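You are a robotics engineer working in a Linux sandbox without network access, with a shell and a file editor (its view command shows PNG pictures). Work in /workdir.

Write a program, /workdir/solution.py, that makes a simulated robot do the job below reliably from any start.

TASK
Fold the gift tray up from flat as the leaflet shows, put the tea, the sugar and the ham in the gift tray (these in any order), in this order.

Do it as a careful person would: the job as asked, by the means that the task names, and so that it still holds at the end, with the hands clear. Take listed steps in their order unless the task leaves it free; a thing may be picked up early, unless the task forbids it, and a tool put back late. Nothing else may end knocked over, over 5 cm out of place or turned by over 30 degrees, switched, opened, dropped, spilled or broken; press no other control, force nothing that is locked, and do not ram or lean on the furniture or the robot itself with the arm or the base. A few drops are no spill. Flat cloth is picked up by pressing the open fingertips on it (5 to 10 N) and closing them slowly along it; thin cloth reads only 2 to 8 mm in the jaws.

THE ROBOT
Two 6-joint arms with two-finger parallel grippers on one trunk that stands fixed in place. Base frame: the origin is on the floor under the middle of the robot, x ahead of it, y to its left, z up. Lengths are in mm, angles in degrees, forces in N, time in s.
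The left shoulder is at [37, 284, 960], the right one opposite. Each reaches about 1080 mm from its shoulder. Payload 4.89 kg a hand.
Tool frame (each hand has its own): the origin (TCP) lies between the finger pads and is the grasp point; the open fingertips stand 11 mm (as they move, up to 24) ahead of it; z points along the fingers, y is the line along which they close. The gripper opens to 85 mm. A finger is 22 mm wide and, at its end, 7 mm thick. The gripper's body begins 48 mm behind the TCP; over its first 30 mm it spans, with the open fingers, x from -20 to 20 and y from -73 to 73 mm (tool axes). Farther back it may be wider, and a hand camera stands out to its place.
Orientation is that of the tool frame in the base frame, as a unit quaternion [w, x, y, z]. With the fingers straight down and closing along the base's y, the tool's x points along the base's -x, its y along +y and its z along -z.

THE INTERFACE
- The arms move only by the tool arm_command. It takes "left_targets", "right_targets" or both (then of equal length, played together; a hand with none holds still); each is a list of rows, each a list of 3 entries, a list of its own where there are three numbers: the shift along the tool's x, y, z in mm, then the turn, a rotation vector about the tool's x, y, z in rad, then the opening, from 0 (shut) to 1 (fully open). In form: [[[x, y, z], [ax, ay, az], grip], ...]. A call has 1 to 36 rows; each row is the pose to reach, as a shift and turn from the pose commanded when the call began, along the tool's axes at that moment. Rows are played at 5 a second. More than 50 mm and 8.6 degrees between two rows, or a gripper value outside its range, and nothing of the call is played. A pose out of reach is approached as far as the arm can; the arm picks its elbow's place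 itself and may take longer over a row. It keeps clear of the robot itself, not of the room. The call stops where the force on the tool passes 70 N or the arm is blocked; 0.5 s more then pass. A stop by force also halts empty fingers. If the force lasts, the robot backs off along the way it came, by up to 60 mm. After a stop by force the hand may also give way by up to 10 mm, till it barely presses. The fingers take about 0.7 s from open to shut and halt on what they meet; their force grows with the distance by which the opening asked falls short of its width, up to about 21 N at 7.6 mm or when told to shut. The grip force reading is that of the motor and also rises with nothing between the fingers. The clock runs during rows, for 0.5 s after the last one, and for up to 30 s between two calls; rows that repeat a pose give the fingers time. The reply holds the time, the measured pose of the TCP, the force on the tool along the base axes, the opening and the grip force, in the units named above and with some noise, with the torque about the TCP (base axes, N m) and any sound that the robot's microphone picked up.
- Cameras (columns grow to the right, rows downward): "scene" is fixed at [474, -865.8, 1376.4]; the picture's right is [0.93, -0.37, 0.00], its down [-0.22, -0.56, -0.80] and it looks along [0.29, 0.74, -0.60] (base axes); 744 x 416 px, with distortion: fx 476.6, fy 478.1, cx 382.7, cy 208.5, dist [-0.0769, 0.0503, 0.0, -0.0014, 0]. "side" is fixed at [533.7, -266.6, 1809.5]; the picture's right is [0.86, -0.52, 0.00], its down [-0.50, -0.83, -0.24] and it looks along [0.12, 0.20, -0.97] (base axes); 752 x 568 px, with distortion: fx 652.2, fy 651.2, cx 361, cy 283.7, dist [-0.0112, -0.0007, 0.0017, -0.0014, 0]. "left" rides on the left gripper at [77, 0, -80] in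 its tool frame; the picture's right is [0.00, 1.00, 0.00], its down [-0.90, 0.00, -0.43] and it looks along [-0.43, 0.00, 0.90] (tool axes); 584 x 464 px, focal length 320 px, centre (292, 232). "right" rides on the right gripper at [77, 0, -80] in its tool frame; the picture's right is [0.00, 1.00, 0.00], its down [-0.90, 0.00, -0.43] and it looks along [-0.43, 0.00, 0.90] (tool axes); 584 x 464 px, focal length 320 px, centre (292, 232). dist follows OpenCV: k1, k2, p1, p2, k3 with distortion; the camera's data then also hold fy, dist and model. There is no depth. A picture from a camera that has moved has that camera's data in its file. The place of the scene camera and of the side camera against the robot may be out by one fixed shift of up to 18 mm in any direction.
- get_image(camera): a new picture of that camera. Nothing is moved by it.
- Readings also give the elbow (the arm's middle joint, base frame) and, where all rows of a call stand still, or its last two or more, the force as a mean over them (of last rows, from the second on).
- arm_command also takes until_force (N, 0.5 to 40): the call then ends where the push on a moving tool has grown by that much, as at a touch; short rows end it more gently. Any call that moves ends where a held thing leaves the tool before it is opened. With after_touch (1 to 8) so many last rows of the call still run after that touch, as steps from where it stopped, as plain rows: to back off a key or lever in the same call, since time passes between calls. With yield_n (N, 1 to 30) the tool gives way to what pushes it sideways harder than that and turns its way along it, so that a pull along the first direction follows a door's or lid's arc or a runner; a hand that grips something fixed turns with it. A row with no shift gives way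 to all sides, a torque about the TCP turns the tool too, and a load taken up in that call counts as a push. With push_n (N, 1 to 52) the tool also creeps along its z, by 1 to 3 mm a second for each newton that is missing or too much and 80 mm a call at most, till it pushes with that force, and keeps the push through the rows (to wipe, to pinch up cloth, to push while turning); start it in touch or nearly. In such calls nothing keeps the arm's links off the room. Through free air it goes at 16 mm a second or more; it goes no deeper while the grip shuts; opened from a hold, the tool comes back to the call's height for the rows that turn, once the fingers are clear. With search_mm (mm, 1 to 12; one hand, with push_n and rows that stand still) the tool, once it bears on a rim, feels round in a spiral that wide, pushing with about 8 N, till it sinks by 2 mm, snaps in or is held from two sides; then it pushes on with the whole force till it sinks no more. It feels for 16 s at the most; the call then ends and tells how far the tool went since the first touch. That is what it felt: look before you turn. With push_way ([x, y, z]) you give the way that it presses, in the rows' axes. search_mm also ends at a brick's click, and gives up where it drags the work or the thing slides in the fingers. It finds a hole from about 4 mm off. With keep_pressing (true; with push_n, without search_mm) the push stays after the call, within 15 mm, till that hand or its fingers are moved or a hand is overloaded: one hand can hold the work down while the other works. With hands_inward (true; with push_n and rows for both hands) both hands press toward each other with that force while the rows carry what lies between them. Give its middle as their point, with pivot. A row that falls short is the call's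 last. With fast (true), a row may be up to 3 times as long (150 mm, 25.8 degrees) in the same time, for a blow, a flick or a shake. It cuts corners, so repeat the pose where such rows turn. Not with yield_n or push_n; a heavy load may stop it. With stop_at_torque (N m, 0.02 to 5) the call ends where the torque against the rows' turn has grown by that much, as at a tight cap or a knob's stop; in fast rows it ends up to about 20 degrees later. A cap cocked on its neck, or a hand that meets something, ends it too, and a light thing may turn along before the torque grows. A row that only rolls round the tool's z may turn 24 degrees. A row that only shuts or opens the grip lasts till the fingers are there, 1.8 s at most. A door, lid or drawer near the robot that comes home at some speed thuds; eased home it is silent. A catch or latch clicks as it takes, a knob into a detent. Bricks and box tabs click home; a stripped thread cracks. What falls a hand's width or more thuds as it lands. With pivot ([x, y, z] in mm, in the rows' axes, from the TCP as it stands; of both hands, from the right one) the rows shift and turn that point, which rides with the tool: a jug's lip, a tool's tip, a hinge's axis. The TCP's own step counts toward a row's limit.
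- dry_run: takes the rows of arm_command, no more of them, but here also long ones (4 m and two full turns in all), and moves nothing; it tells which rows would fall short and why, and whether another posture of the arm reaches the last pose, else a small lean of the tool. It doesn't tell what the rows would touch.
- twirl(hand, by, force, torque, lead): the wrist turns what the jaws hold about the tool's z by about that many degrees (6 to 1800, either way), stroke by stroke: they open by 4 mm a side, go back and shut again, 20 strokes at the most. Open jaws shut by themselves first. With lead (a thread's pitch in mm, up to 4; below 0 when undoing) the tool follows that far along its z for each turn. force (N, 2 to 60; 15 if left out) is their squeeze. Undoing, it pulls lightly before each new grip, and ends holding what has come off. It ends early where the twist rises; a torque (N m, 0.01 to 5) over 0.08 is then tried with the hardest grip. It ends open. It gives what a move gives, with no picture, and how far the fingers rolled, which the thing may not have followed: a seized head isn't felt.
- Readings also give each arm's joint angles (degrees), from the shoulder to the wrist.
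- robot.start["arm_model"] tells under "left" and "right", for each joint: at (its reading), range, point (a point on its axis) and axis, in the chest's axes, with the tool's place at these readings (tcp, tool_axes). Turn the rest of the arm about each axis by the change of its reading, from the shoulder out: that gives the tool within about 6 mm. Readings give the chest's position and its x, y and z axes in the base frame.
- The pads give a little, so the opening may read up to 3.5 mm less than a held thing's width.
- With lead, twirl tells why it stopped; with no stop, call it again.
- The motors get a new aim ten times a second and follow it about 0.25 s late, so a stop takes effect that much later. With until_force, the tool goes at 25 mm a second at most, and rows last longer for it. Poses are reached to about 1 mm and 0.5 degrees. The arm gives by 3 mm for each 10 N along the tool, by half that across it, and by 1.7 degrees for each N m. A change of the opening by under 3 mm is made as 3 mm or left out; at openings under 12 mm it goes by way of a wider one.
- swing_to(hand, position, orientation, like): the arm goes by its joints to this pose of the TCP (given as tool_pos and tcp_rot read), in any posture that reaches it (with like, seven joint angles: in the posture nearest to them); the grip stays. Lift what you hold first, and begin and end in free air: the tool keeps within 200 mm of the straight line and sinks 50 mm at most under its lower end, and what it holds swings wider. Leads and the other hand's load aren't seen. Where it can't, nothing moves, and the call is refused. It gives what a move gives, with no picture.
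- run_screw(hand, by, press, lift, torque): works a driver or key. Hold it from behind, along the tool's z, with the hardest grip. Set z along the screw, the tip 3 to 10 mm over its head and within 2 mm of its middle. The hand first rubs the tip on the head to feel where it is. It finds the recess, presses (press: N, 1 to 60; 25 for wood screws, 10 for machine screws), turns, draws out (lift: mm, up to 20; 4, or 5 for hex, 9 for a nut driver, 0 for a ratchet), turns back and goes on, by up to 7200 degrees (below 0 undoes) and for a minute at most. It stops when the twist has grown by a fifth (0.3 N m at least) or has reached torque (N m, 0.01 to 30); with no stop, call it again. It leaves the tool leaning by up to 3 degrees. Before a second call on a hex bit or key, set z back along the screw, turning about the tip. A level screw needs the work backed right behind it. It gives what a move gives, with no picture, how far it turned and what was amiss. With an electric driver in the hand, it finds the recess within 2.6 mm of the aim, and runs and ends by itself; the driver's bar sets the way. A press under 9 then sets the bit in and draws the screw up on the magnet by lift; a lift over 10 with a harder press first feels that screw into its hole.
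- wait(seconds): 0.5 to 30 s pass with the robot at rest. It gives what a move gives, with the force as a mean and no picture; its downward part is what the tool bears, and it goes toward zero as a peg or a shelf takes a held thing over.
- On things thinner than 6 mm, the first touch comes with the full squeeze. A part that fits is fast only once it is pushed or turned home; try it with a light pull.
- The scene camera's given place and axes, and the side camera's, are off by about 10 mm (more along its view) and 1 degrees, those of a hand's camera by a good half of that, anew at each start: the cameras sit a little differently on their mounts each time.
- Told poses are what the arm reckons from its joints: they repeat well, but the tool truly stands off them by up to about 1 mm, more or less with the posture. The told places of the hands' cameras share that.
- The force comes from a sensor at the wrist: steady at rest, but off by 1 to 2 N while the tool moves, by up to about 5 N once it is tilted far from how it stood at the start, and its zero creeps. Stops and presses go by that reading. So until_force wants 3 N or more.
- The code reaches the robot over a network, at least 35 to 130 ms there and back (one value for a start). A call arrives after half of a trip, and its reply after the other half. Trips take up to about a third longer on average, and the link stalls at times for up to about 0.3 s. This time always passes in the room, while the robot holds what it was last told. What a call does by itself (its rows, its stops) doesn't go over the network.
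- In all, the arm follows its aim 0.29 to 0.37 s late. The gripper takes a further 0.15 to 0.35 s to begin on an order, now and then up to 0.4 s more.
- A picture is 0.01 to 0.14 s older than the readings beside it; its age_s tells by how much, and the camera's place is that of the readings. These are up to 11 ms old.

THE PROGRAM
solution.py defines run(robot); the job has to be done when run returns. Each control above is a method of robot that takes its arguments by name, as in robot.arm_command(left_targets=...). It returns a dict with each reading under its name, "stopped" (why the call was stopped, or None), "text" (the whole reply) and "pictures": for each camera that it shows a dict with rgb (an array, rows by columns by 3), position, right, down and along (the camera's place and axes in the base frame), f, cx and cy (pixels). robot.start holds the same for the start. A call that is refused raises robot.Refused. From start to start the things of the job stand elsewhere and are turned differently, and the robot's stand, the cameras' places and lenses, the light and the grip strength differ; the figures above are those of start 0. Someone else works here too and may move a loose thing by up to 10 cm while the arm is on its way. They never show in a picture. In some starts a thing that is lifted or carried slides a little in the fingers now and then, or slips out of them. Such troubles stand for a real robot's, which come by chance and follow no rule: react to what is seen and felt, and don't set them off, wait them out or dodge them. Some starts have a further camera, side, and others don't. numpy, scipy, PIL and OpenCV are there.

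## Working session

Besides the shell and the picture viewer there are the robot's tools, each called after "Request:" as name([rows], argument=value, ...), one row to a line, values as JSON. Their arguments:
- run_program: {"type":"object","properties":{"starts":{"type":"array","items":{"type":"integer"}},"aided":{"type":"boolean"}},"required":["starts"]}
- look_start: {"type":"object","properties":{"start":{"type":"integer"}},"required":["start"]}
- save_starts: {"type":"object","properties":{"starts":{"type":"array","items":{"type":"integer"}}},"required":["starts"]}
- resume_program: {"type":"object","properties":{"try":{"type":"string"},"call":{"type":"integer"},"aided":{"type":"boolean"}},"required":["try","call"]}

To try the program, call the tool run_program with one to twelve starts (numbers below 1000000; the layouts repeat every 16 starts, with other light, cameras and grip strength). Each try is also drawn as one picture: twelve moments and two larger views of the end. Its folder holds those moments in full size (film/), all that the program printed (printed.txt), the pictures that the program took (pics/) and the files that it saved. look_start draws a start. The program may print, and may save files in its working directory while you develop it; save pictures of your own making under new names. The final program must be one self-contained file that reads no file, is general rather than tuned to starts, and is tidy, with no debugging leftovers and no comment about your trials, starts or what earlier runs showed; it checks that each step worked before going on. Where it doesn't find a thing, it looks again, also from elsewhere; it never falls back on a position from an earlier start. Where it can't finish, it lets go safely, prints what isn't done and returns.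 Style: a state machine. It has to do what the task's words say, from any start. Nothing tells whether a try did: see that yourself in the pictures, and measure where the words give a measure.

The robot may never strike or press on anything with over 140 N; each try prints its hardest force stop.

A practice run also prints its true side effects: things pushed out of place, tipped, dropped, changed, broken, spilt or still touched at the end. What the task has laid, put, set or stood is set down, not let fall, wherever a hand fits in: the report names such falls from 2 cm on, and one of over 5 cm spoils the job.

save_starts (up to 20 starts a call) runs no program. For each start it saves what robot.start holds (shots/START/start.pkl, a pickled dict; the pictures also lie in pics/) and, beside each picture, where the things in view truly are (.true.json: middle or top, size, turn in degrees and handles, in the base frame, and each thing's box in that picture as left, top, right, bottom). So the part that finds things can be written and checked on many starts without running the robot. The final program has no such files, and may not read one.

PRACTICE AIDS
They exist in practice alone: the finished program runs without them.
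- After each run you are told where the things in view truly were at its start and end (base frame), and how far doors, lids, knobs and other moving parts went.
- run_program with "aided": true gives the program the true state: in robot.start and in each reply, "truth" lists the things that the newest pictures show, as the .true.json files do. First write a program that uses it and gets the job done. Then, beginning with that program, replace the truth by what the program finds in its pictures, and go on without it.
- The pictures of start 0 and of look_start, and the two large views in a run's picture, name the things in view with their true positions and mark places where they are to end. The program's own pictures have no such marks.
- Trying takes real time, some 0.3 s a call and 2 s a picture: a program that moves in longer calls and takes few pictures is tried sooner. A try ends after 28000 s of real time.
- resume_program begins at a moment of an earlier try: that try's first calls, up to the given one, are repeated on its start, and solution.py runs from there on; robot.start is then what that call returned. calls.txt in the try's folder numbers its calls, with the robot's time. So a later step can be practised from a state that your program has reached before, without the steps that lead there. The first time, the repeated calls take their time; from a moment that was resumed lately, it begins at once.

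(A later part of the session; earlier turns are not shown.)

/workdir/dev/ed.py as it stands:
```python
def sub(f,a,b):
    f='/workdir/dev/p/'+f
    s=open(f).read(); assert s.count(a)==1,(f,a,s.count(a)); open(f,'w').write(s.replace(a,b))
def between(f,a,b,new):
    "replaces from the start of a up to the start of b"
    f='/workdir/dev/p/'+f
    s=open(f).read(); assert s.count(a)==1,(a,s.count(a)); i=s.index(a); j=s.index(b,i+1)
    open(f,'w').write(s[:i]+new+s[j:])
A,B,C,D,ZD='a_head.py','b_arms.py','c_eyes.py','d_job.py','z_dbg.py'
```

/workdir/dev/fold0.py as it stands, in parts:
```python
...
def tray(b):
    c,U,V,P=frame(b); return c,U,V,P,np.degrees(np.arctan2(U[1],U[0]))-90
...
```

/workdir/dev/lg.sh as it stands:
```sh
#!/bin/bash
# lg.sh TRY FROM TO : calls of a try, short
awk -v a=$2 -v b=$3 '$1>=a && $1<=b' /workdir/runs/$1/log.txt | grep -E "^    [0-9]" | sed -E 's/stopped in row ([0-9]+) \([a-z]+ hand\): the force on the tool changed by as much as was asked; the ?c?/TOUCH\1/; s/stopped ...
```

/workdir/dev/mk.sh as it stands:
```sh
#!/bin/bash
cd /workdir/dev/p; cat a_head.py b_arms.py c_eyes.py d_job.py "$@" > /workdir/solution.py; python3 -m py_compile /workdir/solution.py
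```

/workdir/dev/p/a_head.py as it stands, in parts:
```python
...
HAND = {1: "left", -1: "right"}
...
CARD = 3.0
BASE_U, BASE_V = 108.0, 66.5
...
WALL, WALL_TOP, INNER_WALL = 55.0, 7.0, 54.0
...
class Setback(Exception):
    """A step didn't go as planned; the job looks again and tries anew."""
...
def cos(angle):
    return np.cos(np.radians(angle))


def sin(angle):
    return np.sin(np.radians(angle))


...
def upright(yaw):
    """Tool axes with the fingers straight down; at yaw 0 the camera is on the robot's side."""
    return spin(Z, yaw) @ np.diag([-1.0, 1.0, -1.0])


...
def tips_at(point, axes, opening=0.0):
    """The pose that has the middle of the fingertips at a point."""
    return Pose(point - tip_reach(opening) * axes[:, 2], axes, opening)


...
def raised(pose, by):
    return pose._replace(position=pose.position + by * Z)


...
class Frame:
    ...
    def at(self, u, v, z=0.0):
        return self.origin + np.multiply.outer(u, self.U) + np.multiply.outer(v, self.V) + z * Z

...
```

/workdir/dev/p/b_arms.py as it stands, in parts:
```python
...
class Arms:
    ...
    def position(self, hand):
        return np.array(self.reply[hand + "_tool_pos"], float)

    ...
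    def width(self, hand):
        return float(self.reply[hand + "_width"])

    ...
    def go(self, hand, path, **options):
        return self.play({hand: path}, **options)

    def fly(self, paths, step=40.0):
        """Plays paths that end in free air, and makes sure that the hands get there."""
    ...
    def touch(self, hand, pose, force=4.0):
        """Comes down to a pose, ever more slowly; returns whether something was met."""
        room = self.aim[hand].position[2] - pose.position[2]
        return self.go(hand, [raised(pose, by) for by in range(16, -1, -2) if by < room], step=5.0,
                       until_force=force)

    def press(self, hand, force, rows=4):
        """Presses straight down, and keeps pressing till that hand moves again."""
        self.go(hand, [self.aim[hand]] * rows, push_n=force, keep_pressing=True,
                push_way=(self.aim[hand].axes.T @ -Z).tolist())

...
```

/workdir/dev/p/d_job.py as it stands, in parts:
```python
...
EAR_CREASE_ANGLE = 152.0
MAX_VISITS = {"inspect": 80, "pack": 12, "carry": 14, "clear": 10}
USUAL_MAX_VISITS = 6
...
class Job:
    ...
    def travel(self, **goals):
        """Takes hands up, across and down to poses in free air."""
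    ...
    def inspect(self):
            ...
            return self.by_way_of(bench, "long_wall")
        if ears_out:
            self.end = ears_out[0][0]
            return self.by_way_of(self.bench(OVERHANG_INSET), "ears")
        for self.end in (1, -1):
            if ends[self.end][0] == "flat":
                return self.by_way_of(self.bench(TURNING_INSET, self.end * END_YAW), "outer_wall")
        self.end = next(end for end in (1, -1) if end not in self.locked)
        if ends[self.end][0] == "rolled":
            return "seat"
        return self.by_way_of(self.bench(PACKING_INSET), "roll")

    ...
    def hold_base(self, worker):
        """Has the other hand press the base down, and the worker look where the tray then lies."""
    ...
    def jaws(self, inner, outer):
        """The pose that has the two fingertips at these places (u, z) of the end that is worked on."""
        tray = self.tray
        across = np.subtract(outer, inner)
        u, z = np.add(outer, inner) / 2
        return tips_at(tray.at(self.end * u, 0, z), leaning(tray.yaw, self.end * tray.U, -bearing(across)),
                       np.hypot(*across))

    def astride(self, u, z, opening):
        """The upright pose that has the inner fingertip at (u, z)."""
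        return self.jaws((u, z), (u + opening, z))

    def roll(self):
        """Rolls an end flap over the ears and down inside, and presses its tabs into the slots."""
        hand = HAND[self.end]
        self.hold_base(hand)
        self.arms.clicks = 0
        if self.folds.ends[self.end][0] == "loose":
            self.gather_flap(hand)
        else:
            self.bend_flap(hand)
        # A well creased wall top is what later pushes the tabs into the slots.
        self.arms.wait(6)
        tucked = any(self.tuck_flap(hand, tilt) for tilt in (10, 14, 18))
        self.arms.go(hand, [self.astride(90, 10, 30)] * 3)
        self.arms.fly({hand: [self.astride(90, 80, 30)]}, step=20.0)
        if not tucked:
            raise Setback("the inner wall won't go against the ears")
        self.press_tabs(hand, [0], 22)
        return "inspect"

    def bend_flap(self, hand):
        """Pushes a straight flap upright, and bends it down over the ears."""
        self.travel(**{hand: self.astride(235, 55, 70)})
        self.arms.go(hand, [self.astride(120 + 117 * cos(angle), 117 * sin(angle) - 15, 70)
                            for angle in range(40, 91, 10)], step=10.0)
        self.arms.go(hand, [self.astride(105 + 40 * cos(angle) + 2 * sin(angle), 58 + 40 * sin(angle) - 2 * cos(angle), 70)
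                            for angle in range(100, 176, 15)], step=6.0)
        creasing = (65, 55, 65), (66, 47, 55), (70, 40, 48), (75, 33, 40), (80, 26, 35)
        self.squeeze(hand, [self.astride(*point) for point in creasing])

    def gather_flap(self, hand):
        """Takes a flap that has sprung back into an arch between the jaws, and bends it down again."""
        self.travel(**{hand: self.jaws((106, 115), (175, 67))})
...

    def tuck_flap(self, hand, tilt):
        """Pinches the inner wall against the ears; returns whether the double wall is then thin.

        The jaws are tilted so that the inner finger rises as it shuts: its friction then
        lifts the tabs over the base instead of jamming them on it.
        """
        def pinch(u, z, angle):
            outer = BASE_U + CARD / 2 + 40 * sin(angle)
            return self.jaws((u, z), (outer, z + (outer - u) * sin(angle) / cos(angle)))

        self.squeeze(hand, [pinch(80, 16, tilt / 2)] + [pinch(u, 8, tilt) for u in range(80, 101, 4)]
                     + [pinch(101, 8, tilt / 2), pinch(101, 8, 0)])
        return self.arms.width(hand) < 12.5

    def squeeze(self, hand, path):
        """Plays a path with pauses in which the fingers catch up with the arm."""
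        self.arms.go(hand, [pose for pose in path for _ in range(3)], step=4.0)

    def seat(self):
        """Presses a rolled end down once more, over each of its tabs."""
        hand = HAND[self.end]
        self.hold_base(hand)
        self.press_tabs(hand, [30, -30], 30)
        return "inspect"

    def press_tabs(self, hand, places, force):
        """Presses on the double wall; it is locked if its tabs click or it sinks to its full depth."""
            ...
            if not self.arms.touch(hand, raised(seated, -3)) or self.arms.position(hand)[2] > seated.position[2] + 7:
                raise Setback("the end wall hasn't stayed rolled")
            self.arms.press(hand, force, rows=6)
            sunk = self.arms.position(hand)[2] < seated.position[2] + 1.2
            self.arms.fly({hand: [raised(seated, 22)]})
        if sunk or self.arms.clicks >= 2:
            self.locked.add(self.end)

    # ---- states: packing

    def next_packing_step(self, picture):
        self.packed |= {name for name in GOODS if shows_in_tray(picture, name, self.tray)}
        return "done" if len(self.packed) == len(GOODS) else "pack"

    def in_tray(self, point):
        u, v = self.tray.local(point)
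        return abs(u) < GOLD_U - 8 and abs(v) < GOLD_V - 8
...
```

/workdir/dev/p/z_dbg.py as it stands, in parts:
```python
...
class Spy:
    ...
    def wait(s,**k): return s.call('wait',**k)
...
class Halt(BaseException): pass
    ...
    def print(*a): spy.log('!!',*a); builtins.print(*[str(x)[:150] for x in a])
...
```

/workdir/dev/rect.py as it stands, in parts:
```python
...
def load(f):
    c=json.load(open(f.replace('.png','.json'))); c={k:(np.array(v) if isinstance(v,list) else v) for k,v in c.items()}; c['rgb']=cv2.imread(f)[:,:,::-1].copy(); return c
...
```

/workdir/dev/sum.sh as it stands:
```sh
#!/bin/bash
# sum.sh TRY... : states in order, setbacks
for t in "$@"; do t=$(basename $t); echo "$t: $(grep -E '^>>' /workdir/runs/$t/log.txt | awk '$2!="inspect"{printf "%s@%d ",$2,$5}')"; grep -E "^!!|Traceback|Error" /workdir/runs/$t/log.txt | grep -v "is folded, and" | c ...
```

```bash
cd /workdir/dev; python3 - <<'P'
from ed import *
between(D,'    def roll(self):','    def bend_flap','''    def roll(self):
        """Rolls an end flap over the ears and down inside, and presses its tabs into the slots."""
        hand = HAND[self.end]
        self.hold_base(hand)
        self.arms.clicks = 0
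        take_flap = {"raised": self.bend_flap, "loose": self.gather_flap, "rolled": self.straddle_flap}
        take_flap[self.folds.ends[self.end][0]](hand)
        tucked = any(self.tuck_flap(hand, tilt) for tilt in (10, 14, 18))
        self.squeeze(hand, [self.astride(98, 7, 13)] * tucked + [self.astride(90, 10, 30)])
        self.arms.fly({hand: [self.astride(90, 80, 30)]}, step=20.0)
        if not tucked:
            raise Setback("the inner wall won't go against the ears")
        self.press_tabs(hand)
        return "inspect"

''')
sub(D,'''        self.squeeze(hand, [self.astride(*point) for point in creasing])
''','''        self.squeeze(hand, [self.astride(*point) for point in creasing])
        # A well creased wall top is what later pushes the tabs into the slots.
        self.arms.wait(6)
''')
between(D,'    def tuck_flap','    def squeeze','''    def straddle_flap(self, hand):
        """Takes a flap that is rolled, but not locked, between the jaws."""
        self.travel(**{hand: self.astride(70, 80, 55)})
        if self.arms.go(hand, [self.astride(70, 20, 55)], step=5.0, until_force=6):
            raise Setback("the fingers met the flap")

    def tuck_flap(self, hand, tilt):
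        """Pinches the inner wall against the ears and draws it down; returns whether it got there.

        The jaws are tilted so that the inner finger rises as it shuts: its friction then
        lifts the tabs over the base instead of jamming them on it.
        """
        def pinch(u, z, angle):
            outer = BASE_U + CARD / 2 + 40 * sin(angle)
            return self.jaws((u, z), (outer, z + (outer - u) * sin(angle) / cos(angle)))

        self.squeeze(hand, [pinch(80, 16, tilt / 2)] + [pinch(u, 9, tilt) for u in range(80, 101, 4)]
                     + [pinch(101, 9, tilt / 2), pinch(101, 10, 0)])
        if self.arms.width(hand) > 13:
            return False
        self.squeeze(hand, [self.astride(104.5, 10, 0), self.astride(104.5, 5, 0)])
        return True

''')
between(D,'    def seat(self):','    # ---- states: packing','''    def press_tabs(self, hand):
        """Presses on the double wall; it is locked if its tabs have clicked or it sinks to its full depth."""
        seated = tips_at(self.tray.at(self.end * 102, 0, WALL + CARD / 2), upright(self.tray.yaw))
        self.arms.fly({hand: [raised(seated, 22)]})
        if not self.arms.touch(hand, raised(seated, -3)) or self.arms.position(hand)[2] > seated.position[2] + 7:
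            raise Setback("the end wall hasn't stayed rolled")
        self.arms.press(hand, 22, rows=6)
        if self.arms.position(hand)[2] < seated.position[2] + 1.5 or self.arms.clicks >= 2:
            self.locked.add(self.end)
        self.arms.fly({hand: [raised(seated, 22)]})

''')
sub(D,'''        if ends[self.end][0] == "rolled":
            return "seat"
''','')
sub(D,'''MAX_VISITS = {"inspect": 80, "pack": 12, "carry": 14, "clear": 10}''','''MAX_VISITS = {"inspect": 80, "pack": 12, "carry": 14, "clear": 10, "slide": 9, "roll": 8}''')
P
cd ..; dev/mk.sh z_dbg.py
```

```text
(no output)
```

Request:
run_program(starts=[21,27,29,30,17,26], aided=true)

```text
start 21: the program ran to its end; ended at 778 s after 364 calls; force stops 0; side effects: none; picture: runs/042_start21/film.png
truly, at the start (base frame, mm): gift tray middle [719.0, 100.0, 741.0], turned -104.0 degrees; tea middle [864.0, 385.0, 750.0], turned 95.0 degrees; gift tray inside top [723.0, 99.0, 743.0], turned -104.0 degrees; sugar middle [573.0, -391.0, 750.0], turned 70.0 degrees; ham middle [711.0, -272.0, 751.0], turned 90.0 degrees; gift tray left front ear middle [662.0, 253.0, 741.0], turned to 0.0 degrees (shut 90.0, open 0.0); gift tray left outer wall middle [752.0, 232.0, 741.0], turned to 0.0 degrees (shut 90.0, open 0.0); gift tray left wall top middle [760.0, 262.0, 741.0], turned to 0.0 degrees (shut 90.0, open 0.0); gift tray left inner wall middle [767.0, 291.0, 741.0], turned to 0.0 degrees (shut 90.0, open 0.0); gift tray front wall middle [628.0, 122.0, 741.0], turned to 0.0 degrees (shut 90.0, open 0.0); gift tray right inner wall middle [672.0, -92.0, 741.0], turned to 0.0 degrees (shut 90.0, open 0.0); gift tray right wall top middle [679.0, -62.0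, 741.0], turned to 0.0 degrees (shut 90.0, open 0.0); gift tray left back ear middle [842.0, 208.0, 741.0], turned to 0.0 degrees (shut 90.0, open 0.0); gift tray right outer wall middle [686.0, -32.0, 741.0], turned to 0.0 degrees (shut 90.0, open 0.0); gift tray right front ear middle [597.0, -9.0, 741.0], turned to 0.0 degrees (shut 90.0, open 0.0); gift tray right back ear middle [777.0, -53.0, 741.0], turned to 0.0 degrees (shut 90.0, open 0.0)
truly, at the end (base frame, mm): gift tray middle [595.0, 1.0, 741.0], turned 90.0 degrees; tea middle [597.0, 39.0, 753.0], turned -179.0 degrees; gift tray inside top [591.0, 1.0, 743.0], turned 90.0 degrees; sugar middle [627.0, -33.0, 753.0], turned 90.0 degrees; ham middle [570.0, -35.0, 754.0], turned 90.0 degrees; gift tray right wall top middle [595.0, 106.0, 796.0], turned to 94.6 degrees (shut 90.0, open 0.0); gift tray left wall top middle [595.0, -105.0, 796.0], turned to 94.0 degrees (shut 90.0, open 0.0); gift tray right back ear middle [558.0, 106.0, 768.0], turned to 89.6 degrees (shut 90.0, open 0.0); gift tray left back ear middle [558.0, -105.0, 768.0], turned to 89.6 degrees (shut 90.0, open 0.0); gift tray right outer wall middle [595.0, 109.0, 769.0], turned to 89.5 degrees (shut 90.0, open 0.0); gift tray left outer wall middle [595.0, -108.0, 769.0], turned to 89.5 degrees (shut 90.0, open 0.0); gift tray right inner wall middle [595.0, 102.0, 769.0], turned to 84.6 degrees (shut 90.0, open 0.0); gift tray left inner wall middle [595.0, -101.0, 769.0], turned to 85.2 degrees (shut 90.0, open 0.0); gift tray right front ear middle [632.0, 106.0, 768.0], turned to 89.6 degrees (shut 90.0, open 0.0); gift tray left front ear middle [632.0, -104.0, 768.0], turned to 89.6 degrees (shut 90.0, open 0.0);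 gift tray back wall middle [529.0, 1.0, 769.0], turned to 90.0 degrees (shut 90.0, open 0.0)
truly, parts that move: gift tray left front ear turns from 90 (shut) to 0 (open) degrees: 0 at the start, -55.1 to 152.7 on the way, 89.6 at the end; gift tray left outer wall turns from 90 (shut) to 0 (open) degrees: 0 at the start, 0 to 90.5 on the way, 89.5 at the end; gift tray left wall top turns from 90 (shut) to 0 (open) degrees: 0 at the start, 0 to 98.8 on the way, 94 at the end; gift tray left inner wall turns from 90 (shut) to 0 (open) degrees: 0 at the start, 0 to 99.9 on the way, 85.2 at the end; gift tray front wall turns from 90 (shut) to 0 (open) degrees: 0 at the start, 0 to 153.7 on the way, 89.7 at the end; gift tray right inner wall turns from 90 (shut) to 0 (open) degrees: 0 at the start, 0 to 100.4 on the way, 84.6 at the end; gift tray right wall top turns from 90 (shut) to 0 (open) degrees: 0 at the start, 0 to 99.7 on the way, 94.6 at the end; gift tray left back ear turns from 90 (shut) to 0 (open) degrees: 0 at the start, -62.2 to 153.3 on the way, 89.6 at the end
Setback at the step 'pack': the tea isn't held
The gift tray is folded, and the tea, the sugar and the ham are in it.

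start 27: the program ran to its end; ended at 727 s after 323 calls; force stops 0; side effects: none; picture: runs/042_start27/film.png
truly, at the start (base frame, mm): gift tray middle [664.0, -70.0, 741.0], turned -65.0 degrees; tea middle [844.0, 173.0, 750.0], turned 137.0 degrees; gift tray inside top [667.0, -68.0, 743.0], turned -65.0 degrees; sugar middle [712.0, -446.0, 750.0], turned -30.0 degrees; ham middle [795.0, -383.0, 751.0], turned -87.0 degrees; gift tray left inner wall middle [581.0, 109.0, 741.0], turned to 0.0 degrees (shut 90.0, open 0.0); gift tray left wall top middle [594.0, 82.0, 741.0], turned to 0.0 degrees (shut 90.0, open 0.0); gift tray left outer wall middle [607.0, 54.0, 741.0], turned to 0.0 degrees (shut 90.0, open 0.0); gift tray left front ear middle [523.0, 13.0, 741.0], turned to 0.0 degrees (shut 90.0, open 0.0); gift tray left back ear middle [692.0, 91.0, 741.0], turned to 0.0 degrees (shut 90.0, open 0.0); gift tray right front ear middle [636.0, -231.0, 741.0], turned to 0.0 degrees (shut 90.0, open 0.0); gift tray front wall middle [578.0, -109.0, 741.0], turned to 0.0 degrees (shut 90.0, open 0.0); gift tray right inner wall middle [746.0, -249.0, 741.0], turned to 0.0 degrees (shut 90.0, open 0.0); gift tray back wall middle [749.0, -31.0, 741.0], turned to 0.0 degrees (shut 90.0, open 0.0); gift tray right wall top middle [733.0, -222.0, 741.0], turned to 0.0 degrees (shut 90.0, open 0.0); gift tray right outer wall middle [721.0, -194.0, 741.0], turned to 0.0 degrees (shut 90.0, open 0.0)
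truly, at the end (base frame, mm): gift tray middle [642.0, -19.0, 741.0], turned 90.0 degrees; tea middle [642.0, 20.0, 753.0], turned -179.0 degrees; gift tray inside top [638.0, -19.0, 743.0], turned 90.0 degrees; sugar middle [670.0, -52.0, 753.0], turned -90.0 degrees; ham middle [614.0, -55.0, 754.0], turned -87.0 degrees; gift tray left wall top middle [641.0, -124.0, 796.0], turned to 94.6 degrees (shut 90.0, open 0.0); gift tray right wall top middle [642.0, 86.0, 796.0], turned to 93.8 degrees (shut 90.0, open 0.0); gift tray left back ear middle [605.0, -124.0, 768.0], turned to 89.6 degrees (shut 90.0, open 0.0); gift tray right back ear middle [606.0, 86.0, 768.0], turned to 89.6 degrees (shut 90.0, open 0.0); gift tray left outer wall middle [641.0, -128.0, 769.0], turned to 89.5 degrees (shut 90.0, open 0.0); gift tray right outer wall middle [642.0, 89.0, 769.0], turned to 89.5 degrees (shut 90.0, open 0.0); gift tray left inner wall middle [641.0, -121.0, 769.0], turned to 84.7 degrees (shut 90.0, open 0.0); gift tray right inner wall middle [642.0, 82.0, 769.0], turned to 85.4 degrees (shut 90.0, open 0.0); gift tray left front ear middle [679.0, -125.0, 768.0], turned to 89.6 degrees (shut 90.0, open 0.0); gift tray right front ear middle [679.0, 86.0, 768.0], turned to 89.6 degrees (shut 90.0, open 0.0); gift tray back wall middle [575.0, -19.0, 769.0], turned to 89.9 degrees (shut 90.0, open 0.0)
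truly, parts that move: gift tray left inner wall turns from 90 (shut) to 0 (open) degrees: 0 at the start, 0 to 101 on the way, 84.7 at the end; gift tray left wall top turns from 90 (shut) to 0 (open) degrees: 0 at the start, 0 to 98.6 on the way, 94.6 at the end; gift tray left outer wall turns from 90 (shut) to 0 (open) degrees: 0 at the start, 0 to 90.5 on the way, 89.5 at the end; gift tray left front ear turns from 90 (shut) to 0 (open) degrees: 0 at the start, -50.1 to 153.1 on the way, 89.6 at the end; gift tray left back ear turns from 90 (shut) to 0 (open) degrees: 0 at the start, -57.1 to 153.1 on the way, 89.6 at the end; gift tray right front ear turns from 90 (shut) to 0 (open) degrees: 0 at the start, -50.1 to 148.2 on the way, 89.6 at the end; gift tray front wall turns from 90 (shut) to 0 (open) degrees: 0 at the start, 0 to 152.2 on the way, 89.4 at the end; gift tray right inner wall turns from 90 (shut) to 0 (open) degrees: 0 at the start, 0 to 104.5 on the way, 85.4 at the end
The gift tray is folded, and the tea, the sugar and the ham are in it.

start 29: the program ran to its end; ended at 763 s after 348 calls; force stops 0; side effects: none; picture: runs/042_start29/film.png
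truly, at the start (base frame, mm): gift tray middle [763.0, -107.0, 741.0], turned -2.0 degrees; tea middle [686.0, 231.0, 750.0], turned -102.0 degrees; gift tray inside top [763.0, -103.0, 743.0], turned -2.0 degrees; sugar middle [795.0, -382.0, 750.0], turned -120.0 degrees; ham middle [647.0, -437.0, 751.0], turned 20.0 degrees; gift tray left back ear middle [632.0, -9.0, 741.0], turned to 0.0 degrees (shut 90.0, open 0.0); gift tray left inner wall middle [566.0, -99.0, 741.0], turned to 0.0 degrees (shut 90.0, open 0.0); gift tray left front ear middle [625.0, -194.0, 741.0], turned to 0.0 degrees (shut 90.0, open 0.0); gift tray left wall top middle [596.0, -100.0, 741.0], turned to 0.0 degrees (shut 90.0, open 0.0); gift tray left outer wall middle [627.0, -101.0, 741.0], turned to 0.0 degrees (shut 90.0, open 0.0); gift tray back wall middle [767.0, -13.0, 741.0], turned to 0.0 degrees (shut 90.0, open 0.0); gift tray front wall middle [759.0, -201.0, 741.0], turned to 0.0 degrees (shut 90.0, open 0.0)
truly, at the end (base frame, mm): gift tray middle [644.0, -60.0, 741.0], turned 90.0 degrees; tea middle [643.0, -20.0, 753.0], turned -179.0 degrees; gift tray inside top [640.0, -60.0, 743.0], turned 90.0 degrees; sugar middle [675.0, -93.0, 753.0], turned -91.0 degrees; ham middle [617.0, -94.0, 754.0], turned 19.0 degrees; gift tray right wall top middle [644.0, 45.0, 796.0], turned to 94.8 degrees (shut 90.0, open 0.0); gift tray left wall top middle [644.0, -165.0, 796.0], turned to 93.9 degrees (shut 90.0, open 0.0); gift tray right back ear middle [608.0, 45.0, 768.0], turned to 89.6 degrees (shut 90.0, open 0.0); gift tray left back ear middle [607.0, -165.0, 768.0], turned to 89.6 degrees (shut 90.0, open 0.0); gift tray right outer wall middle [644.0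, 49.0, 769.0], turned to 89.5 degrees (shut 90.0, open 0.0); gift tray left outer wall middle [644.0, -168.0, 769.0], turned to 89.5 degrees (shut 90.0, open 0.0); gift tray right inner wall middle [644.0, 42.0, 769.0], turned to 84.4 degrees (shut 90.0, open 0.0); gift tray left inner wall middle [644.0, -161.0, 769.0], turned to 85.4 degrees (shut 90.0, open 0.0); gift tray right front ear middle [681.0, 45.0, 768.0], turned to 89.6 degrees (shut 90.0, open 0.0); gift tray left front ear middle [681.0, -165.0, 768.0], turned to 89.6 degrees (shut 90.0, open 0.0); gift tray back wall middle [578.0, -60.0, 769.0], turned to 90.0 degrees (shut 90.0, open 0.0)
truly, parts that move: gift tray left back ear turns from 90 (shut) to 0 (open) degrees: 0 at the start, -61 to 151.1 on the way, 89.6 at the end; gift tray left inner wall turns from 90 (shut) to 0 (open) degrees: 0 at the start, 0 to 99.1 on the way, 85.4 at the end; gift tray left front ear turns from 90 (shut) to 0 (open) degrees: 0 at the start, -67.4 to 153.6 on the way, 89.6 at the end; gift tray left wall top turns from 90 (shut) to 0 (open) degrees: 0 at the start, 0 to 99 on the way, 93.9 at the end; gift tray left outer wall turns from 90 (shut) to 0 (open) degrees: 0 at the start, 0 to 90.5 on the way, 89.5 at the end; gift tray back wall turns from 90 (shut) to 0 (open) degrees: 0 at the start, 0 to 155.5 on the way, 90 at the end; gift tray front wall turns from 90 (shut) to 0 (open) degrees: 0 at the start, 0 to 157.5 on the way, 89.8 at the end; gift tray right front ear turns from 90 (shut) to 0 (open) degrees: 0 at the start, -67.4 to 148.7 on the way, 89.6 at the end
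The gift tray is folded, and the tea, the sugar and the ham are in it.

start 30: the program ran to its end; ended at 751 s after 328 calls; force stops 0; side effects: none; picture: runs/042_start30/film.png
truly, at the start (base frame, mm): gift tray middle [760.0, 13.0, 741.0], turned 76.0 degrees; tea middle [910.0, 304.0, 750.0], turned 172.0 degrees; gift tray inside top [757.0, 14.0, 743.0], turned 76.0 degrees; sugar middle [772.0, -351.0, 750.0], turned 23.0 degrees; ham middle [673.0, -245.0, 751.0], turned 40.0 degrees; gift tray right back ear middle [703.0, 166.0, 741.0], turned to 0.0 degrees (shut 90.0, open 0.0); gift tray back wall middle [669.0, 36.0, 741.0], turned to 0.0 degrees (shut 90.0, open 0.0); gift tray right outer wall middle [794.0, 145.0, 741.0], turned to 0.0 degrees (shut 90.0, open 0.0); gift tray right wall top middle [801.0, 174.0, 741.0], turned to 0.0 degrees (shut 90.0, open 0.0); gift tray right inner wall middle [809.0, 204.0, 741.0], turned to 0.0 degrees (shut 90.0, open 0.0); gift tray left inner wall middle [712.0, -179.0, 741.0], turned to 0.0 degrees (shut 90.0, open 0.0); gift tray left wall top middle [720.0, -149.0, 741.0], turned to 0.0 degrees (shut 90.0, open 0.0); gift tray right front ear middle [883.0, 121.0, 741.0], turned to 0.0 degrees (shut 90.0, open 0.0); gift tray left outer wall middle [727.0, -119.0, 741.0], turned to 0.0 degrees (shut 90.0, open 0.0); gift tray left back ear middle [638.0, -95.0, 741.0], turned to 0.0 degrees (shut 90.0, open 0.0); gift tray front wall middle [852.0, -10.0, 741.0], turned to 0.0 degrees (shut 90.0, open 0.0)
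truly, at the end (base frame, mm): gift tray middle [743.0, 30.0, 741.0], turned -90.0 degrees; tea middle [742.0, 69.0, 753.0], turned -178.0 degrees; gift tray inside top [747.0, 30.0, 743.0], turned -90.0 degrees; sugar middle [776.0, -3.0, 753.0], turned 89.0 degrees; ham middle [715.0, -5.0, 754.0], turned 40.0 degrees; gift tray right wall top middle [743.0, -75.0, 796.0], turned to 94.0 degrees (shut 90.0, open 0.0); gift tray left wall top middle [744.0, 136.0, 796.0], turned to 94.0 degrees (shut 90.0, open 0.0); gift tray right front ear middle [706.0, -75.0, 768.0], turned to 89.6 degrees (shut 90.0, open 0.0); gift tray left front ear middle [707.0, 136.0, 768.0], turned to 89.6 degrees (shut 90.0, open 0.0); gift tray right outer wall middle [743.0, -78.0, 769.0], turned to 89.5 degrees (shut 90.0, open 0.0); gift tray left outer wall middle [744.0, 139.0, 769.0], turned to 89.5 degrees (shut 90.0, open 0.0); gift tray right inner wall middle [743.0, -71.0, 769.0], turned to 85.2 degrees (shut 90.0, open 0.0); gift tray left inner wall middle [744.0, 132.0, 769.0], turned to 85.2 degrees (shut 90.0, open 0.0); gift tray right back ear middle [780.0, -75.0, 768.0], turned to 89.6 degrees (shut 90.0, open 0.0); gift tray left back ear middle [781.0, 135.0, 768.0], turned to 89.6 degrees (shut 90.0, open 0.0); gift tray front wall middle [677.0, 31.0, 769.0], turned to 89.8 degrees (shut 90.0, open 0.0)
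truly, parts that move: gift tray right back ear turns from 90 (shut) to 0 (open) degrees: 0 at the start, -56.6 to 153 on the way, 89.6 at the end; gift tray back wall turns from 90 (shut) to 0 (open) degrees: 0 at the start, 0 to 154.1 on the way, 89.4 at the end; gift tray right outer wall turns from 90 (shut) to 0 (open) degrees: 0 at the start, 0 to 90.5 on the way, 89.5 at the end; gift tray right wall top turns from 90 (shut) to 0 (open) degrees: 0 at the start, 0 to 99.1 on the way, 94 at the end; gift tray right inner wall turns from 90 (shut) to 0 (open) degrees: 0 at the start, 0 to 99.6 on the way, 85.2 at the end; gift tray left inner wall turns from 90 (shut) to 0 (open) degrees: 0 at the start, 0 to 99.2 on the way, 85.2 at the end; gift tray left wall top turns from 90 (shut) to 0 (open) degrees: 0 at the start, 0 to 98.7 on the way, 94 at the end; gift tray right front ear turns from 90 (shut) to 0 (open) degrees: 0 at the start, -63.6 to 152.4 on the way, 89.6 at the end
The gift tray is folded, and the tea, the sugar and the ham are in it.

start 17: the program ran to its end; ended at 765 s after 350 calls; force stops 0; side effects: none; picture: runs/042_start17/film.png
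truly, at the start (base frame, mm): gift tray middle [600.0, -141.0, 741.0], turned 174.0 degrees; tea middle [597.0, 267.0, 750.0], turned 23.0 degrees; gift tray inside top [599.0, -145.0, 743.0], turned 174.0 degrees; sugar middle [819.0, -352.0, 750.0], turned 125.0 degrees; ham middle [733.0, -377.0, 751.0], turned 123.0 degrees; gift tray right front ear middle [476.0, -34.0, 741.0], turned to 0.0 degrees (shut 90.0, open 0.0); gift tray back wall middle [590.0, -234.0, 741.0], turned to 0.0 degrees (shut 90.0, open 0.0); gift tray front wall middle [610.0, -47.0, 741.0], turned to 0.0 degrees (shut 90.0, open 0.0); gift tray left back ear middle [724.0, -247.0, 741.0], turned to 0.0 degrees (shut 90.0, open 0.0); gift tray right back ear middle [456.0, -219.0, 741.0], turned to 0.0 degrees (shut 90.0, open 0.0); gift tray left outer wall middle [735.0, -155.0, 741.0], turned to 0.0 degrees (shut 90.0, open 0.0); gift tray right outer wall middle [464.0, -126.0, 741.0], turned to -0.0 degrees (shut 90.0, open 0.0); gift tray right wall top middle [434.0, -123.0, 741.0], turned to -0.0 degrees (shut 90.0, open 0.0); gift tray left front ear middle [743.0, -63.0, 741.0], turned to 0.0 degrees (shut 90.0, open 0.0); gift tray left wall top middle [766.0, -158.0, 741.0], turned to 0.0 degrees (shut 90.0, open 0.0); gift tray right inner wall middle [404.0, -120.0, 741.0], turned to -0.0 degrees (shut 90.0, open 0.0)
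truly, at the end (base frame, mm): gift tray middle [595.0, -39.0, 741.0], turned -90.0 degrees; tea middle [597.0, 1.0, 753.0], turned 0.0 degrees; gift tray inside top [599.0, -39.0, 743.0], turned -90.0 degrees; sugar middle [628.0, -72.0, 753.0], turned 90.0 degrees; ham middle [571.0, -72.0, 754.0], turned 123.0 degrees; gift tray right wall top middle [596.0, -144.0, 796.0], turned to 94.2 degrees (shut 90.0, open 0.0); gift tray left wall top middle [595.0, 67.0, 796.0], turned to 94.5 degrees (shut 90.0, open 0.0); gift tray right front ear middle [559.0, -144.0, 768.0], turned to 89.6 degrees (shut 90.0, open 0.0); gift tray left front ear middle [558.0, 66.0, 768.0], turned to 89.6 degrees (shut 90.0, open 0.0); gift tray right outer wall middle [596.0, -147.0, 769.0], turned to 89.5 degrees (shut 90.0, open 0.0); gift tray left outer wall middle [595.0, 70.0, 769.0], turned to 89.5 degrees (shut 90.0, open 0.0); gift tray right inner wall middle [596.0, -140.0, 769.0], turned to 85.0 degrees (shut 90.0, open 0.0); gift tray left inner wall middle [595.0, 63.0, 769.0], turned to 84.8 degrees (shut 90.0, open 0.0); gift tray left back ear middle [632.0, 67.0, 768.0], turned to 89.6 degrees (shut 90.0, open 0.0); gift tray right back ear middle [633.0, -144.0, 768.0], turned to 89.6 degrees (shut 90.0, open 0.0); gift tray front wall middle [529.0, -39.0, 769.0], turned to 89.4 degrees (shut 90.0, open 0.0)
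truly, parts that move: gift tray right front ear turns from 90 (shut) to 0 (open) degrees: 0 at the start, -63.1 to 154.9 on the way, 89.6 at the end; gift tray back wall turns from 90 (shut) to 0 (open) degrees: 0 at the start, 0 to 153.4 on the way, 89.7 at the end; gift tray front wall turns from 90 (shut) to 0 (open) degrees: 0 at the start, 0 to 156.1 on the way, 89.4 at the end; gift tray left back ear turns from 90 (shut) to 0 (open) degrees: 0 at the start, -54.1 to 145.1 on the way, 89.6 at the end; gift tray right back ear turns from 90 (shut) to 0 (open) degrees: 0 at the start, -54.1 to 151.2 on the way, 89.6 at the end; gift tray left outer wall turns from 90 (shut) to 0 (open) degrees: 0 at the start, 0 to 90.5 on the way, 89.5 at the end; gift tray right outer wall turns from 90 (shut) to 0 (open) degrees: -0 at the start, -0 to 90.5 on the way, 89.5 at the end; gift tray right wall top turns from 90 (shut) to 0 (open) degrees: -0 at the start, -0 to 99.8 on the way, 94.2 at the end
The gift tray is folded, and the tea, the sugar and the ham are in it.

start 26: the program ran to its end; ended at 759 s after 345 calls; force stops 0; side effects: none; picture: runs/042_start26/film.png
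truly, at the start (base frame, mm): gift tray middle [795.0, -123.0, 741.0], turned -138.0 degrees; tea middle [931.0, 170.0, 750.0], turned 67.0 degrees; gift tray inside top [798.0, -126.0, 743.0], turned -138.0 degrees; sugar middle [576.0, -439.0, 750.0], turned -160.0 degrees; ham middle [767.0, -393.0, 751.0], turned -42.0 degrees; gift tray left front ear middle [832.0, 36.0, 741.0], turned to 0.0 degrees (shut 90.0, open 0.0); gift tray front wall middle [732.0, -53.0, 741.0], turned to 0.0 degrees (shut 90.0, open 0.0); gift tray right inner wall middle [649.0, -255.0, 741.0], turned to 0.0 degrees (shut 90.0, open 0.0); gift tray right back ear middle [757.0, -282.0, 741.0], turned to 0.0 degrees (shut 90.0, open 0.0); gift tray right wall top middle [671.0, -235.0, 741.0], turned to 0.0 degrees (shut 90.0, open 0.0); gift tray right outer wall middle [694.0, -214.0, 741.0], turned to 0.0 degrees (shut 90.0, open 0.0); gift tray right front ear middle [633.0, -144.0, 741.0], turned to 0.0 degrees (shut 90.0, open 0.0)
truly, at the end (base frame, mm): gift tray middle [642.0, -1.0, 741.0], turned 90.0 degrees; tea middle [642.0, 39.0, 753.0], turned 2.0 degrees; gift tray inside top [638.0, -1.0, 743.0], turned 90.0 degrees; sugar middle [674.0, -33.0, 753.0], turned -89.0 degrees; ham middle [617.0, -36.0, 754.0], turned -41.0 degrees; gift tray left wall top middle [643.0, -106.0, 796.0], turned to 94.8 degrees (shut 90.0, open 0.0); gift tray left back ear middle [606.0, -106.0, 768.0], turned to 89.6 degrees (shut 90.0, open 0.0); gift tray right wall top middle [641.0, 105.0, 796.0], turned to 94.4 degrees (shut 90.0, open 0.0); gift tray right back ear middle [604.0, 104.0, 768.0], turned to 89.6 degrees (shut 90.0, open 0.0); gift tray left outer wall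 middle [643.0, -109.0, 769.0], turned to 89.5 degrees (shut 90.0, open 0.0); gift tray right outer wall middle [641.0, 108.0, 769.0], turned to 89.5 degrees (shut 90.0, open 0.0); gift tray left inner wall middle [643.0, -102.0, 769.0], turned to 84.4 degrees (shut 90.0, open 0.0); gift tray right inner wall middle [641.0, 101.0, 769.0], turned to 84.8 degrees (shut 90.0, open 0.0); gift tray left front ear middle [680.0, -105.0, 768.0], turned to 89.6 degrees (shut 90.0, open 0.0); gift tray right front ear middle [678.0, 105.0, 768.0], turned to 89.6 degrees (shut 90.0, open 0.0); gift tray back wall middle [575.0, -1.0, 769.0], turned to 89.5 degrees (shut 90.0, open 0.0)
truly, parts that move: gift tray left front ear turns from 90 (shut) to 0 (open) degrees: 0 at the start, -49.5 to 151.4 on the way, 89.6 at the end; gift tray front wall turns from 90 (shut) to 0 (open) degrees: 0 at the start, 0 to 152.1 on the way, 89.6 at the end; gift tray right inner wall turns from 90 (shut) to 0 (open) degrees: 0 at the start, 0 to 100.5 on the way, 84.8 at the end; gift tray right back ear turns from 90 (shut) to 0 (open) degrees: 0 at the start, -47.4 to 154.1 on the way, 89.6 at the end; gift tray right wall top turns from 90 (shut) to 0 (open) degrees: 0 at the start, 0 to 98.6 on the way, 94.4 at the end; gift tray right outer wall turns from 90 (shut) to 0 (open) degrees: 0 at the start, 0 to 90.5 on the way, 89.5 at the end; gift tray right front ear turns from 90 (shut) to 0 (open) degrees: 0 at the start, -49.5 to 148.1 on the way, 89.6 at the end; gift tray back wall turns from 90 (shut) to 0 (open) degrees: 0 at the start, 0 to 151.5 on the way, 89.5 at the end
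The gift tray is folded, and the tea, the sugar and the ham are in it.
```

View /workdir/runs/042_start21/film.png

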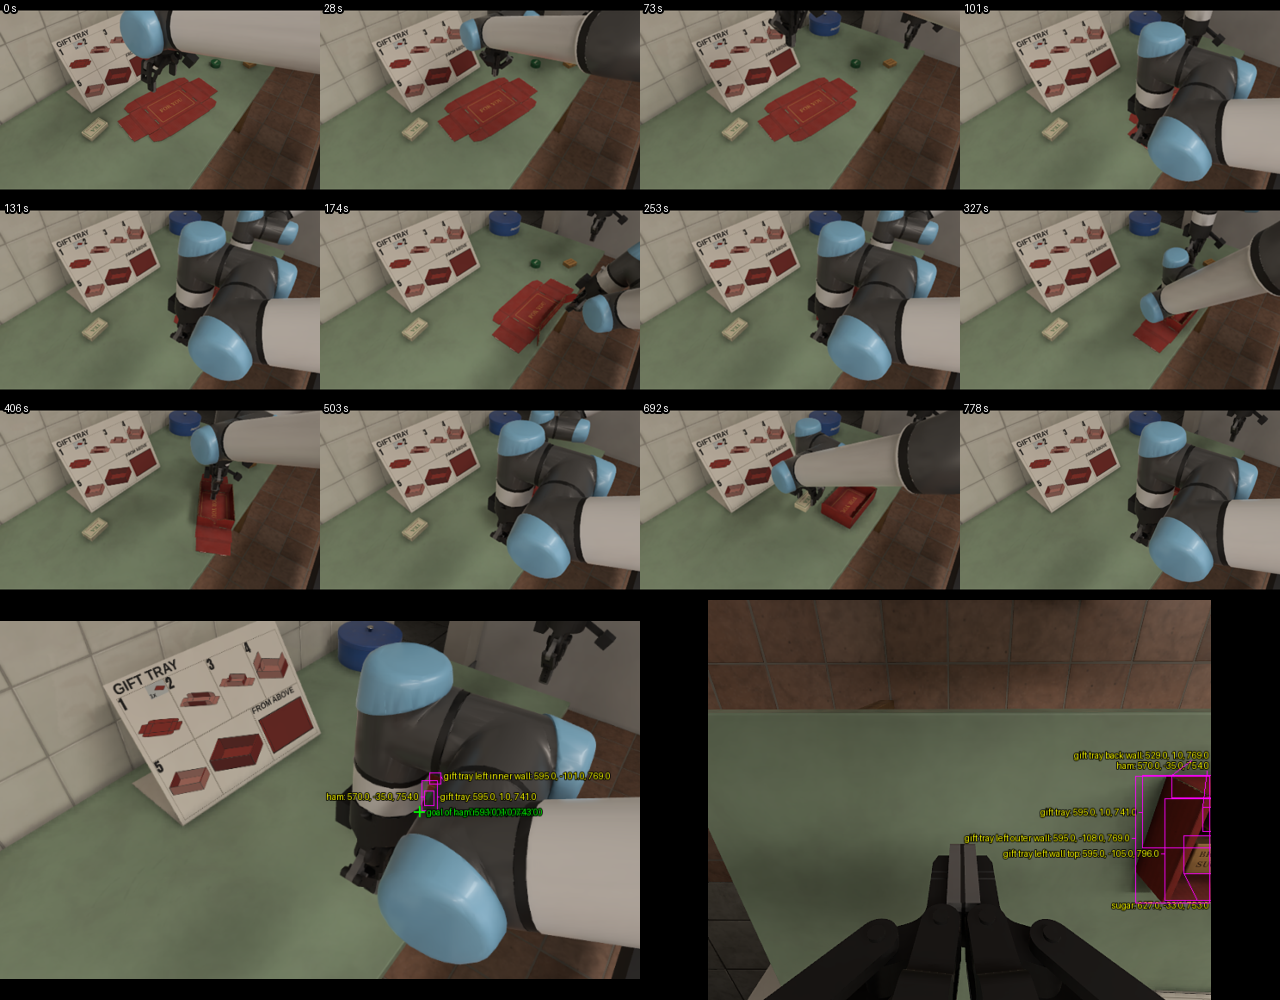

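```bash
cd /workdir; dev/sum.sh 042_start21 042_start27 042_start29 042_start30 042_start17 042_start26| cut -c1-420; n=$(grep -B400 "isn't held" runs/042_start21/log.txt | grep -E "^    [0-9]" | tail -1 | awk '{print $1}'); dev/lg.sh 042_start21 $((n-8)) $((n+3)) 90; dev/lg.sh 034_start16 284 290 90;  dev/lg.sh 034_start16 344 352 90
```

```text
042_start21: survey@0 calibrate@6 slide@45 slide@61 long_wall@75 carry@94 long_wall@103 ears@123 ears@145 carry@169 outer_wall@180 carry@195 outer_wall@206 carry@222 roll@232 roll@258 pack@286 pack@301 pack@320 pack@341 
!! Setback at the step 'pack': the tea isn't held
042_start27: survey@0 calibrate@6 slide@46 long_wall@61 carry@82 long_wall@90 ears@112 ears@132 carry@153 outer_wall@161 carry@177 outer_wall@185 carry@204 roll@212 roll@238 pack@265 pack@286 pack@304 
042_start29: survey@0 calibrate@6 slide@45 slide@61 slide@74 long_wall@87 carry@108 long_wall@116 ears@136 ears@157 carry@179 outer_wall@187 carry@204 outer_wall@212 carry@229 roll@237 roll@263 pack@294 pack@313 pack@330 
042_start30: survey@0 calibrate@6 slide@46 long_wall@59 carry@80 long_wall@88 ears@111 ears@135 carry@155 outer_wall@163 carry@183 outer_wall@192 carry@208 roll@216 roll@244 pack@271 pack@288 pack@307 
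042_start17: survey@0 calibrate@6 slide@45 slide@60 slide@73 long_wall@87 carry@106 long_wall@114 ears@134 ears@156 carry@179 outer_wall@187 carry@203 outer_wall@211 carry@230 roll@238 roll@264 pack@293 pack@312 pack@330 
042_start26: survey@0 calibrate@7 slide@46 slide@62 long_wall@75 carry@97 long_wall@105 ears@125 ears@146 carry@168 outer_wall@176 carry@194 outer_wall@202 carry@217 roll@227 roll@255 pack@282 pack@302 pack@323 
 288 picture left
 289 t654 l14 [863.1 383.8 807.2] F[0.3 0.1 0. ] w73.9 w 90 90 |l e 90 90 o 90 94 85 |r e 
 290 picture left
 291 t656 l1 [863.7 384.3 797.2] F[-0.7 0.3 -0.3] w73.9 w 90 90 |l e 90 90 o 90 94 85 |r e
 292 t658 l8 [863.8 384.2 767.8] F[ 0.1 0.3 -0.1] w73.9 f4 w 90 90 |l e 90 90 o 90 94 85 |
 293 t660 l2 [863.7 384.2 767.9] F[-0.4 -0.1 0.4] w50.2 w 90 90 |l e 90 90 o 90 94 85 |r e
 294 t661 l2 [863.2 383.9 802.6] F[-0.3 0.4 -1.5] w50.2 w 90 90 |l e 90 90 o 90 94 85 |r e
 295 t663 l14 [796.7 288.3 802. ] F[ 0.2 -0.1 -0.3] w43.6 LEFT6l 90 90 |l e 90 90 o 90 94 
 296 t666 l9 [703.8 155.7 836.6] F[-0.2 1.1 -0.2] w43.6 w 90 90 |l e 90 90 o 90 94 85 |r e
 297 t667 l2 [703.8 155.7 836.7] F[-0.3 0.7 -0.4] w52.5 w 90 90 |l e 90 90 o 90 94 85 |r e
 298 t669 l3 [703.6 155.8 894.9] F[-0.6 0.6 -0.5] w52.5 w 90 90 |l e 90 90 o 90 94 85 |r e
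 299 t672 l11 [500.4 340.6 954.6] F[-0.3 0.4 -0.4] w0.0 w 90 90 |l e 90 90 o 90 94 85 |r e
 284 picture left
 285 t660 l1 [702.8 297.7 797. ] F[-0.4 0. 0.1] w74.8 w 90 89 |l e 90 90 o 90 94 86 |r e 9
 286 t662 l8 [702.8 297.6 767.4] F[-0.7 -0.5 0.2] w74.8 f4 w 90 89 |l e 90 90 o 90 94 86 |
 287 t664 l2 [702.7 297.6 767.4] F[-0.4 -0.2 0.4] w50.0 w 90 89 |l e 90 90 o 90 94 86 |r e
 288 t666 l2 [703.3 297.7 802. ] F[-0.3 -0.3 0.3] w44.0 LEFT2l 90 89 |l e 90 90 o 90 94 86
 289 t668 l13 [703.2 297.7 782.7] F[-1.2 0. 2. ] w44.0 f3.5 TOUCH6 w 90 89 |l e 90 90 o 90
 290 t670 l2 [703.1 297.7 782.7] F[-0.7 0.1 0.5] w53.2 w 90 89 |l e 90 90 o 90 94 86 |r e 
 344 t760 r1 [ 787.2 -511.7 805.3] F[0.3 0.3 0.3] w84.0 w 90 89 |l e 90 90 o 90 94 86 |r e
 345 picture right
 346 t761 r1 [ 787. -510.6 794.5] F[ 0.4 -0.1 0. ] w84.0 w 90 89 |l e 90 90 o 90 94 86 |r 
 347 t764 r8 [ 787.5 -511.3 765.3] F[0.5 0.7 0.6] w84.0 f4 w 90 89 |l e 90 90 o 90 94 86 |
 348 t766 r2 [ 787.4 -511.3 765.2] F[0.3 0.6 0.7] w60.0 w 90 89 |l e 90 90 o 90 94 86 |r e
 349 t767 r2 [ 787.1 -511.2 799.8] F[ 1. -0.1 -1.2] w60.0 w 90 89 |l e 90 90 o 90 94 86 |r
 350 t771 r16 [ 727.6 -187.8 834.8] F[ 0.4 -0.4 0.2] w54.7 LEFT16r 90 89 |l e 90 90 o 90 9
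 351 t775 r15 [ 787.3 -511. 835.4] F[ 0.4 0.3 -0.1] w54.7 w 90 89 |l e 90 90 o 90 94 86 |r
 352 t780 r20 [ 787.6 -511. 760.4] F[0.5 0.3 0.1] w54.7 f3.5 w 90 89 |l e 90 90 o 90 94 86
```

```bash
cd /workdir; ls runs/034_start16 | head -20; cat > dev/jumps.py <<'P'
import pickle,sys,numpy as np,re
for t in sys.argv[1:]:
    t=t.split('/')[-1]
    pics,_,_=pickle.load(open(f'/workdir/runs/{t}/pics.pkl','rb'))
    st=eval(open(f'/workdir/runs/{t}/states.txt').read())
    last={}; out=[]
    for n,cam,d,T in pics:
        s=[(k,v[0]) for k,v in st.items() if k<n][-1][1]
        for name in ('tea','sugar','ham','gift tray'):
            if name not in T: continue
            c=np.array(T[name]['centre'])
            if name in last and np.linalg.norm(c-last[name][0])>12:
                mid=[v[0] for k,v in st.items() if last[name][1]<=k<n]+[last[name][2]]
                if name=='gift tray' and set(mid)&{'slide','carry'}: pass
                elif name!='gift tray' and (c[2]>752.5 ): pass
                else: out.append(f"{name}@{last[name][1]}-{n}({s}) {(c-last[name][0]).astype(int).tolist()} tilt{T[name].get('tilt')}")
            last[name]=(c,n,s)
    print(t[4:],'; '.join(out))
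P
python3 dev/jumps.py runs/042_* runs/034_* runs/031_* runs/028_start8
```

```text
calls.txt
film
film.png
log.txt
pics
pics.pkl
printed.txt
solution.py
states.txt
start17 
start21 tea@290-301(inspect) [-21, -31, 0] tilt0
start26 
start27 
start29 
start30 
start16 sugar@345-357(inspect) [-59, 316, 0] tilt0
start18 gift tray@262-276(inspect) [5, -24, 0] tilt0
start19 
start20 sugar@45-55(inspect) [206, -122, 0] tilt0; gift tray@243-256(inspect) [20, -87, 168] tilt18; gift tray@256-260(inspect) [-63, 230, 140] tilt18; gift tray@261-263(inspect) [192, 21, -1] tilt18; gift tray@264-268(inspect) [183, -215, -131] tilt15; gift tray@268-271(inspect) [-372, 193, 132] tilt17; gift tray@272-274(inspect) [190, 21, 0] tilt17; gift tray@275-277(inspect) [-90, 230, -1] tilt17; gift tray@278-280(inspect) [-119, -331, 1] tilt17; gift tray@281-284(inspect) [398, -62, -135] tilt16; gift tray@284-286(inspect) [-378, 142, 136] tilt17; gift tray@287-289(inspect) [190, 21, 0] tilt17; gift tray@290-292(inspect) [-90, 229, 0] tilt17; gift tray@293-295(inspect) [-120, -330, 0] tilt17; gift tray@296-299(inspect) [403, -66, -135] tilt15; gift tray@299-301(inspect) [-383, 146, 136] tilt17; gift tray@302-304(inspect) [191, 21, -1] tilt17; gift tray@305-307(inspect) [-90, 230, 0] tilt17; gift tray@308-310(inspect) [-119, -330, 1] tilt17; gift tray@311-314(inspect) [396, -64, -133] tilt15; gift tray@314-316(inspect) [-376, 143, 134] tilt17; gift tray@317-321(inspect) [190, 20, 0] tilt17; gift tray@322-324(inspect) [-90, 230, -1] tilt16; gift tray@325-327(inspect) [-119, -330, 1] tilt16; gift tray@328-334(inspect) [398, -66, -148] tilt14; gift tray@334-336(inspect) [-383, 149, 134] tilt19; gift tray@337-339(inspect) [191, 20, 0] tilt19; gift tray@340-343(inspect) [169, -216, -135] tilt15; gift tray@343-345(inspect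) [-358, 196, 136] tilt19; gift tray@346-348(inspect) [191, 20, -1] tilt19; gift tray@349-352(inspect) [-90, 231, 1] tilt19; gift tray@353-355(inspect) [-121, -330, 0] tilt19; gift tray@356-359(inspect) [368, -62, -139] tilt17; gift tray@359-361(inspect) [-348, 141, 140] tilt19; gift tray@362-365(inspect) [193, 19, 0] tilt19; gift tray@366-369(inspect) [-90, 229, 0] tilt19; gift tray@370-372(inspect) [-120, -329, 1] tilt19; gift tray@373-377(inspect) [380, -63, -138] tilt17; gift tray@377-380(inspect) [-360, 143, 137] tilt19; gift tray@381-383(inspect) [189, 19, 0] tilt19; gift tray@384-387(inspect) [-90, 230, 0] tilt19; gift tray@388-391(inspect) [-118, -328, 0] tilt19; gift tray@392-397(inspect) [383, -63, -138] tilt17; gift tray@397-400(inspect) [-363, 141, 140] tilt18; gift tray@401-403(inspect) [191, 20, -1] tilt19; gift tray@404-406(inspect) [-90, 229, 1] tilt18; gift tray@407-410(inspect) [-121, -329, 0] tilt18; gift tray@411-415(inspect) [-63, 128, -307] tilt0
start22 tea@53-65(inspect) [9, 108, 0] tilt0
start25 sugar@52-63(inspect) [-10, -73, 0] tilt0; gift tray@292-307(inspect) [2, -21, 0] tilt0
start12 
start15 
start8 tea@52-64(inspect) [47, 112, 0] tilt0; sugar@68-78(inspect) [-7, -232, 0] tilt0
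```

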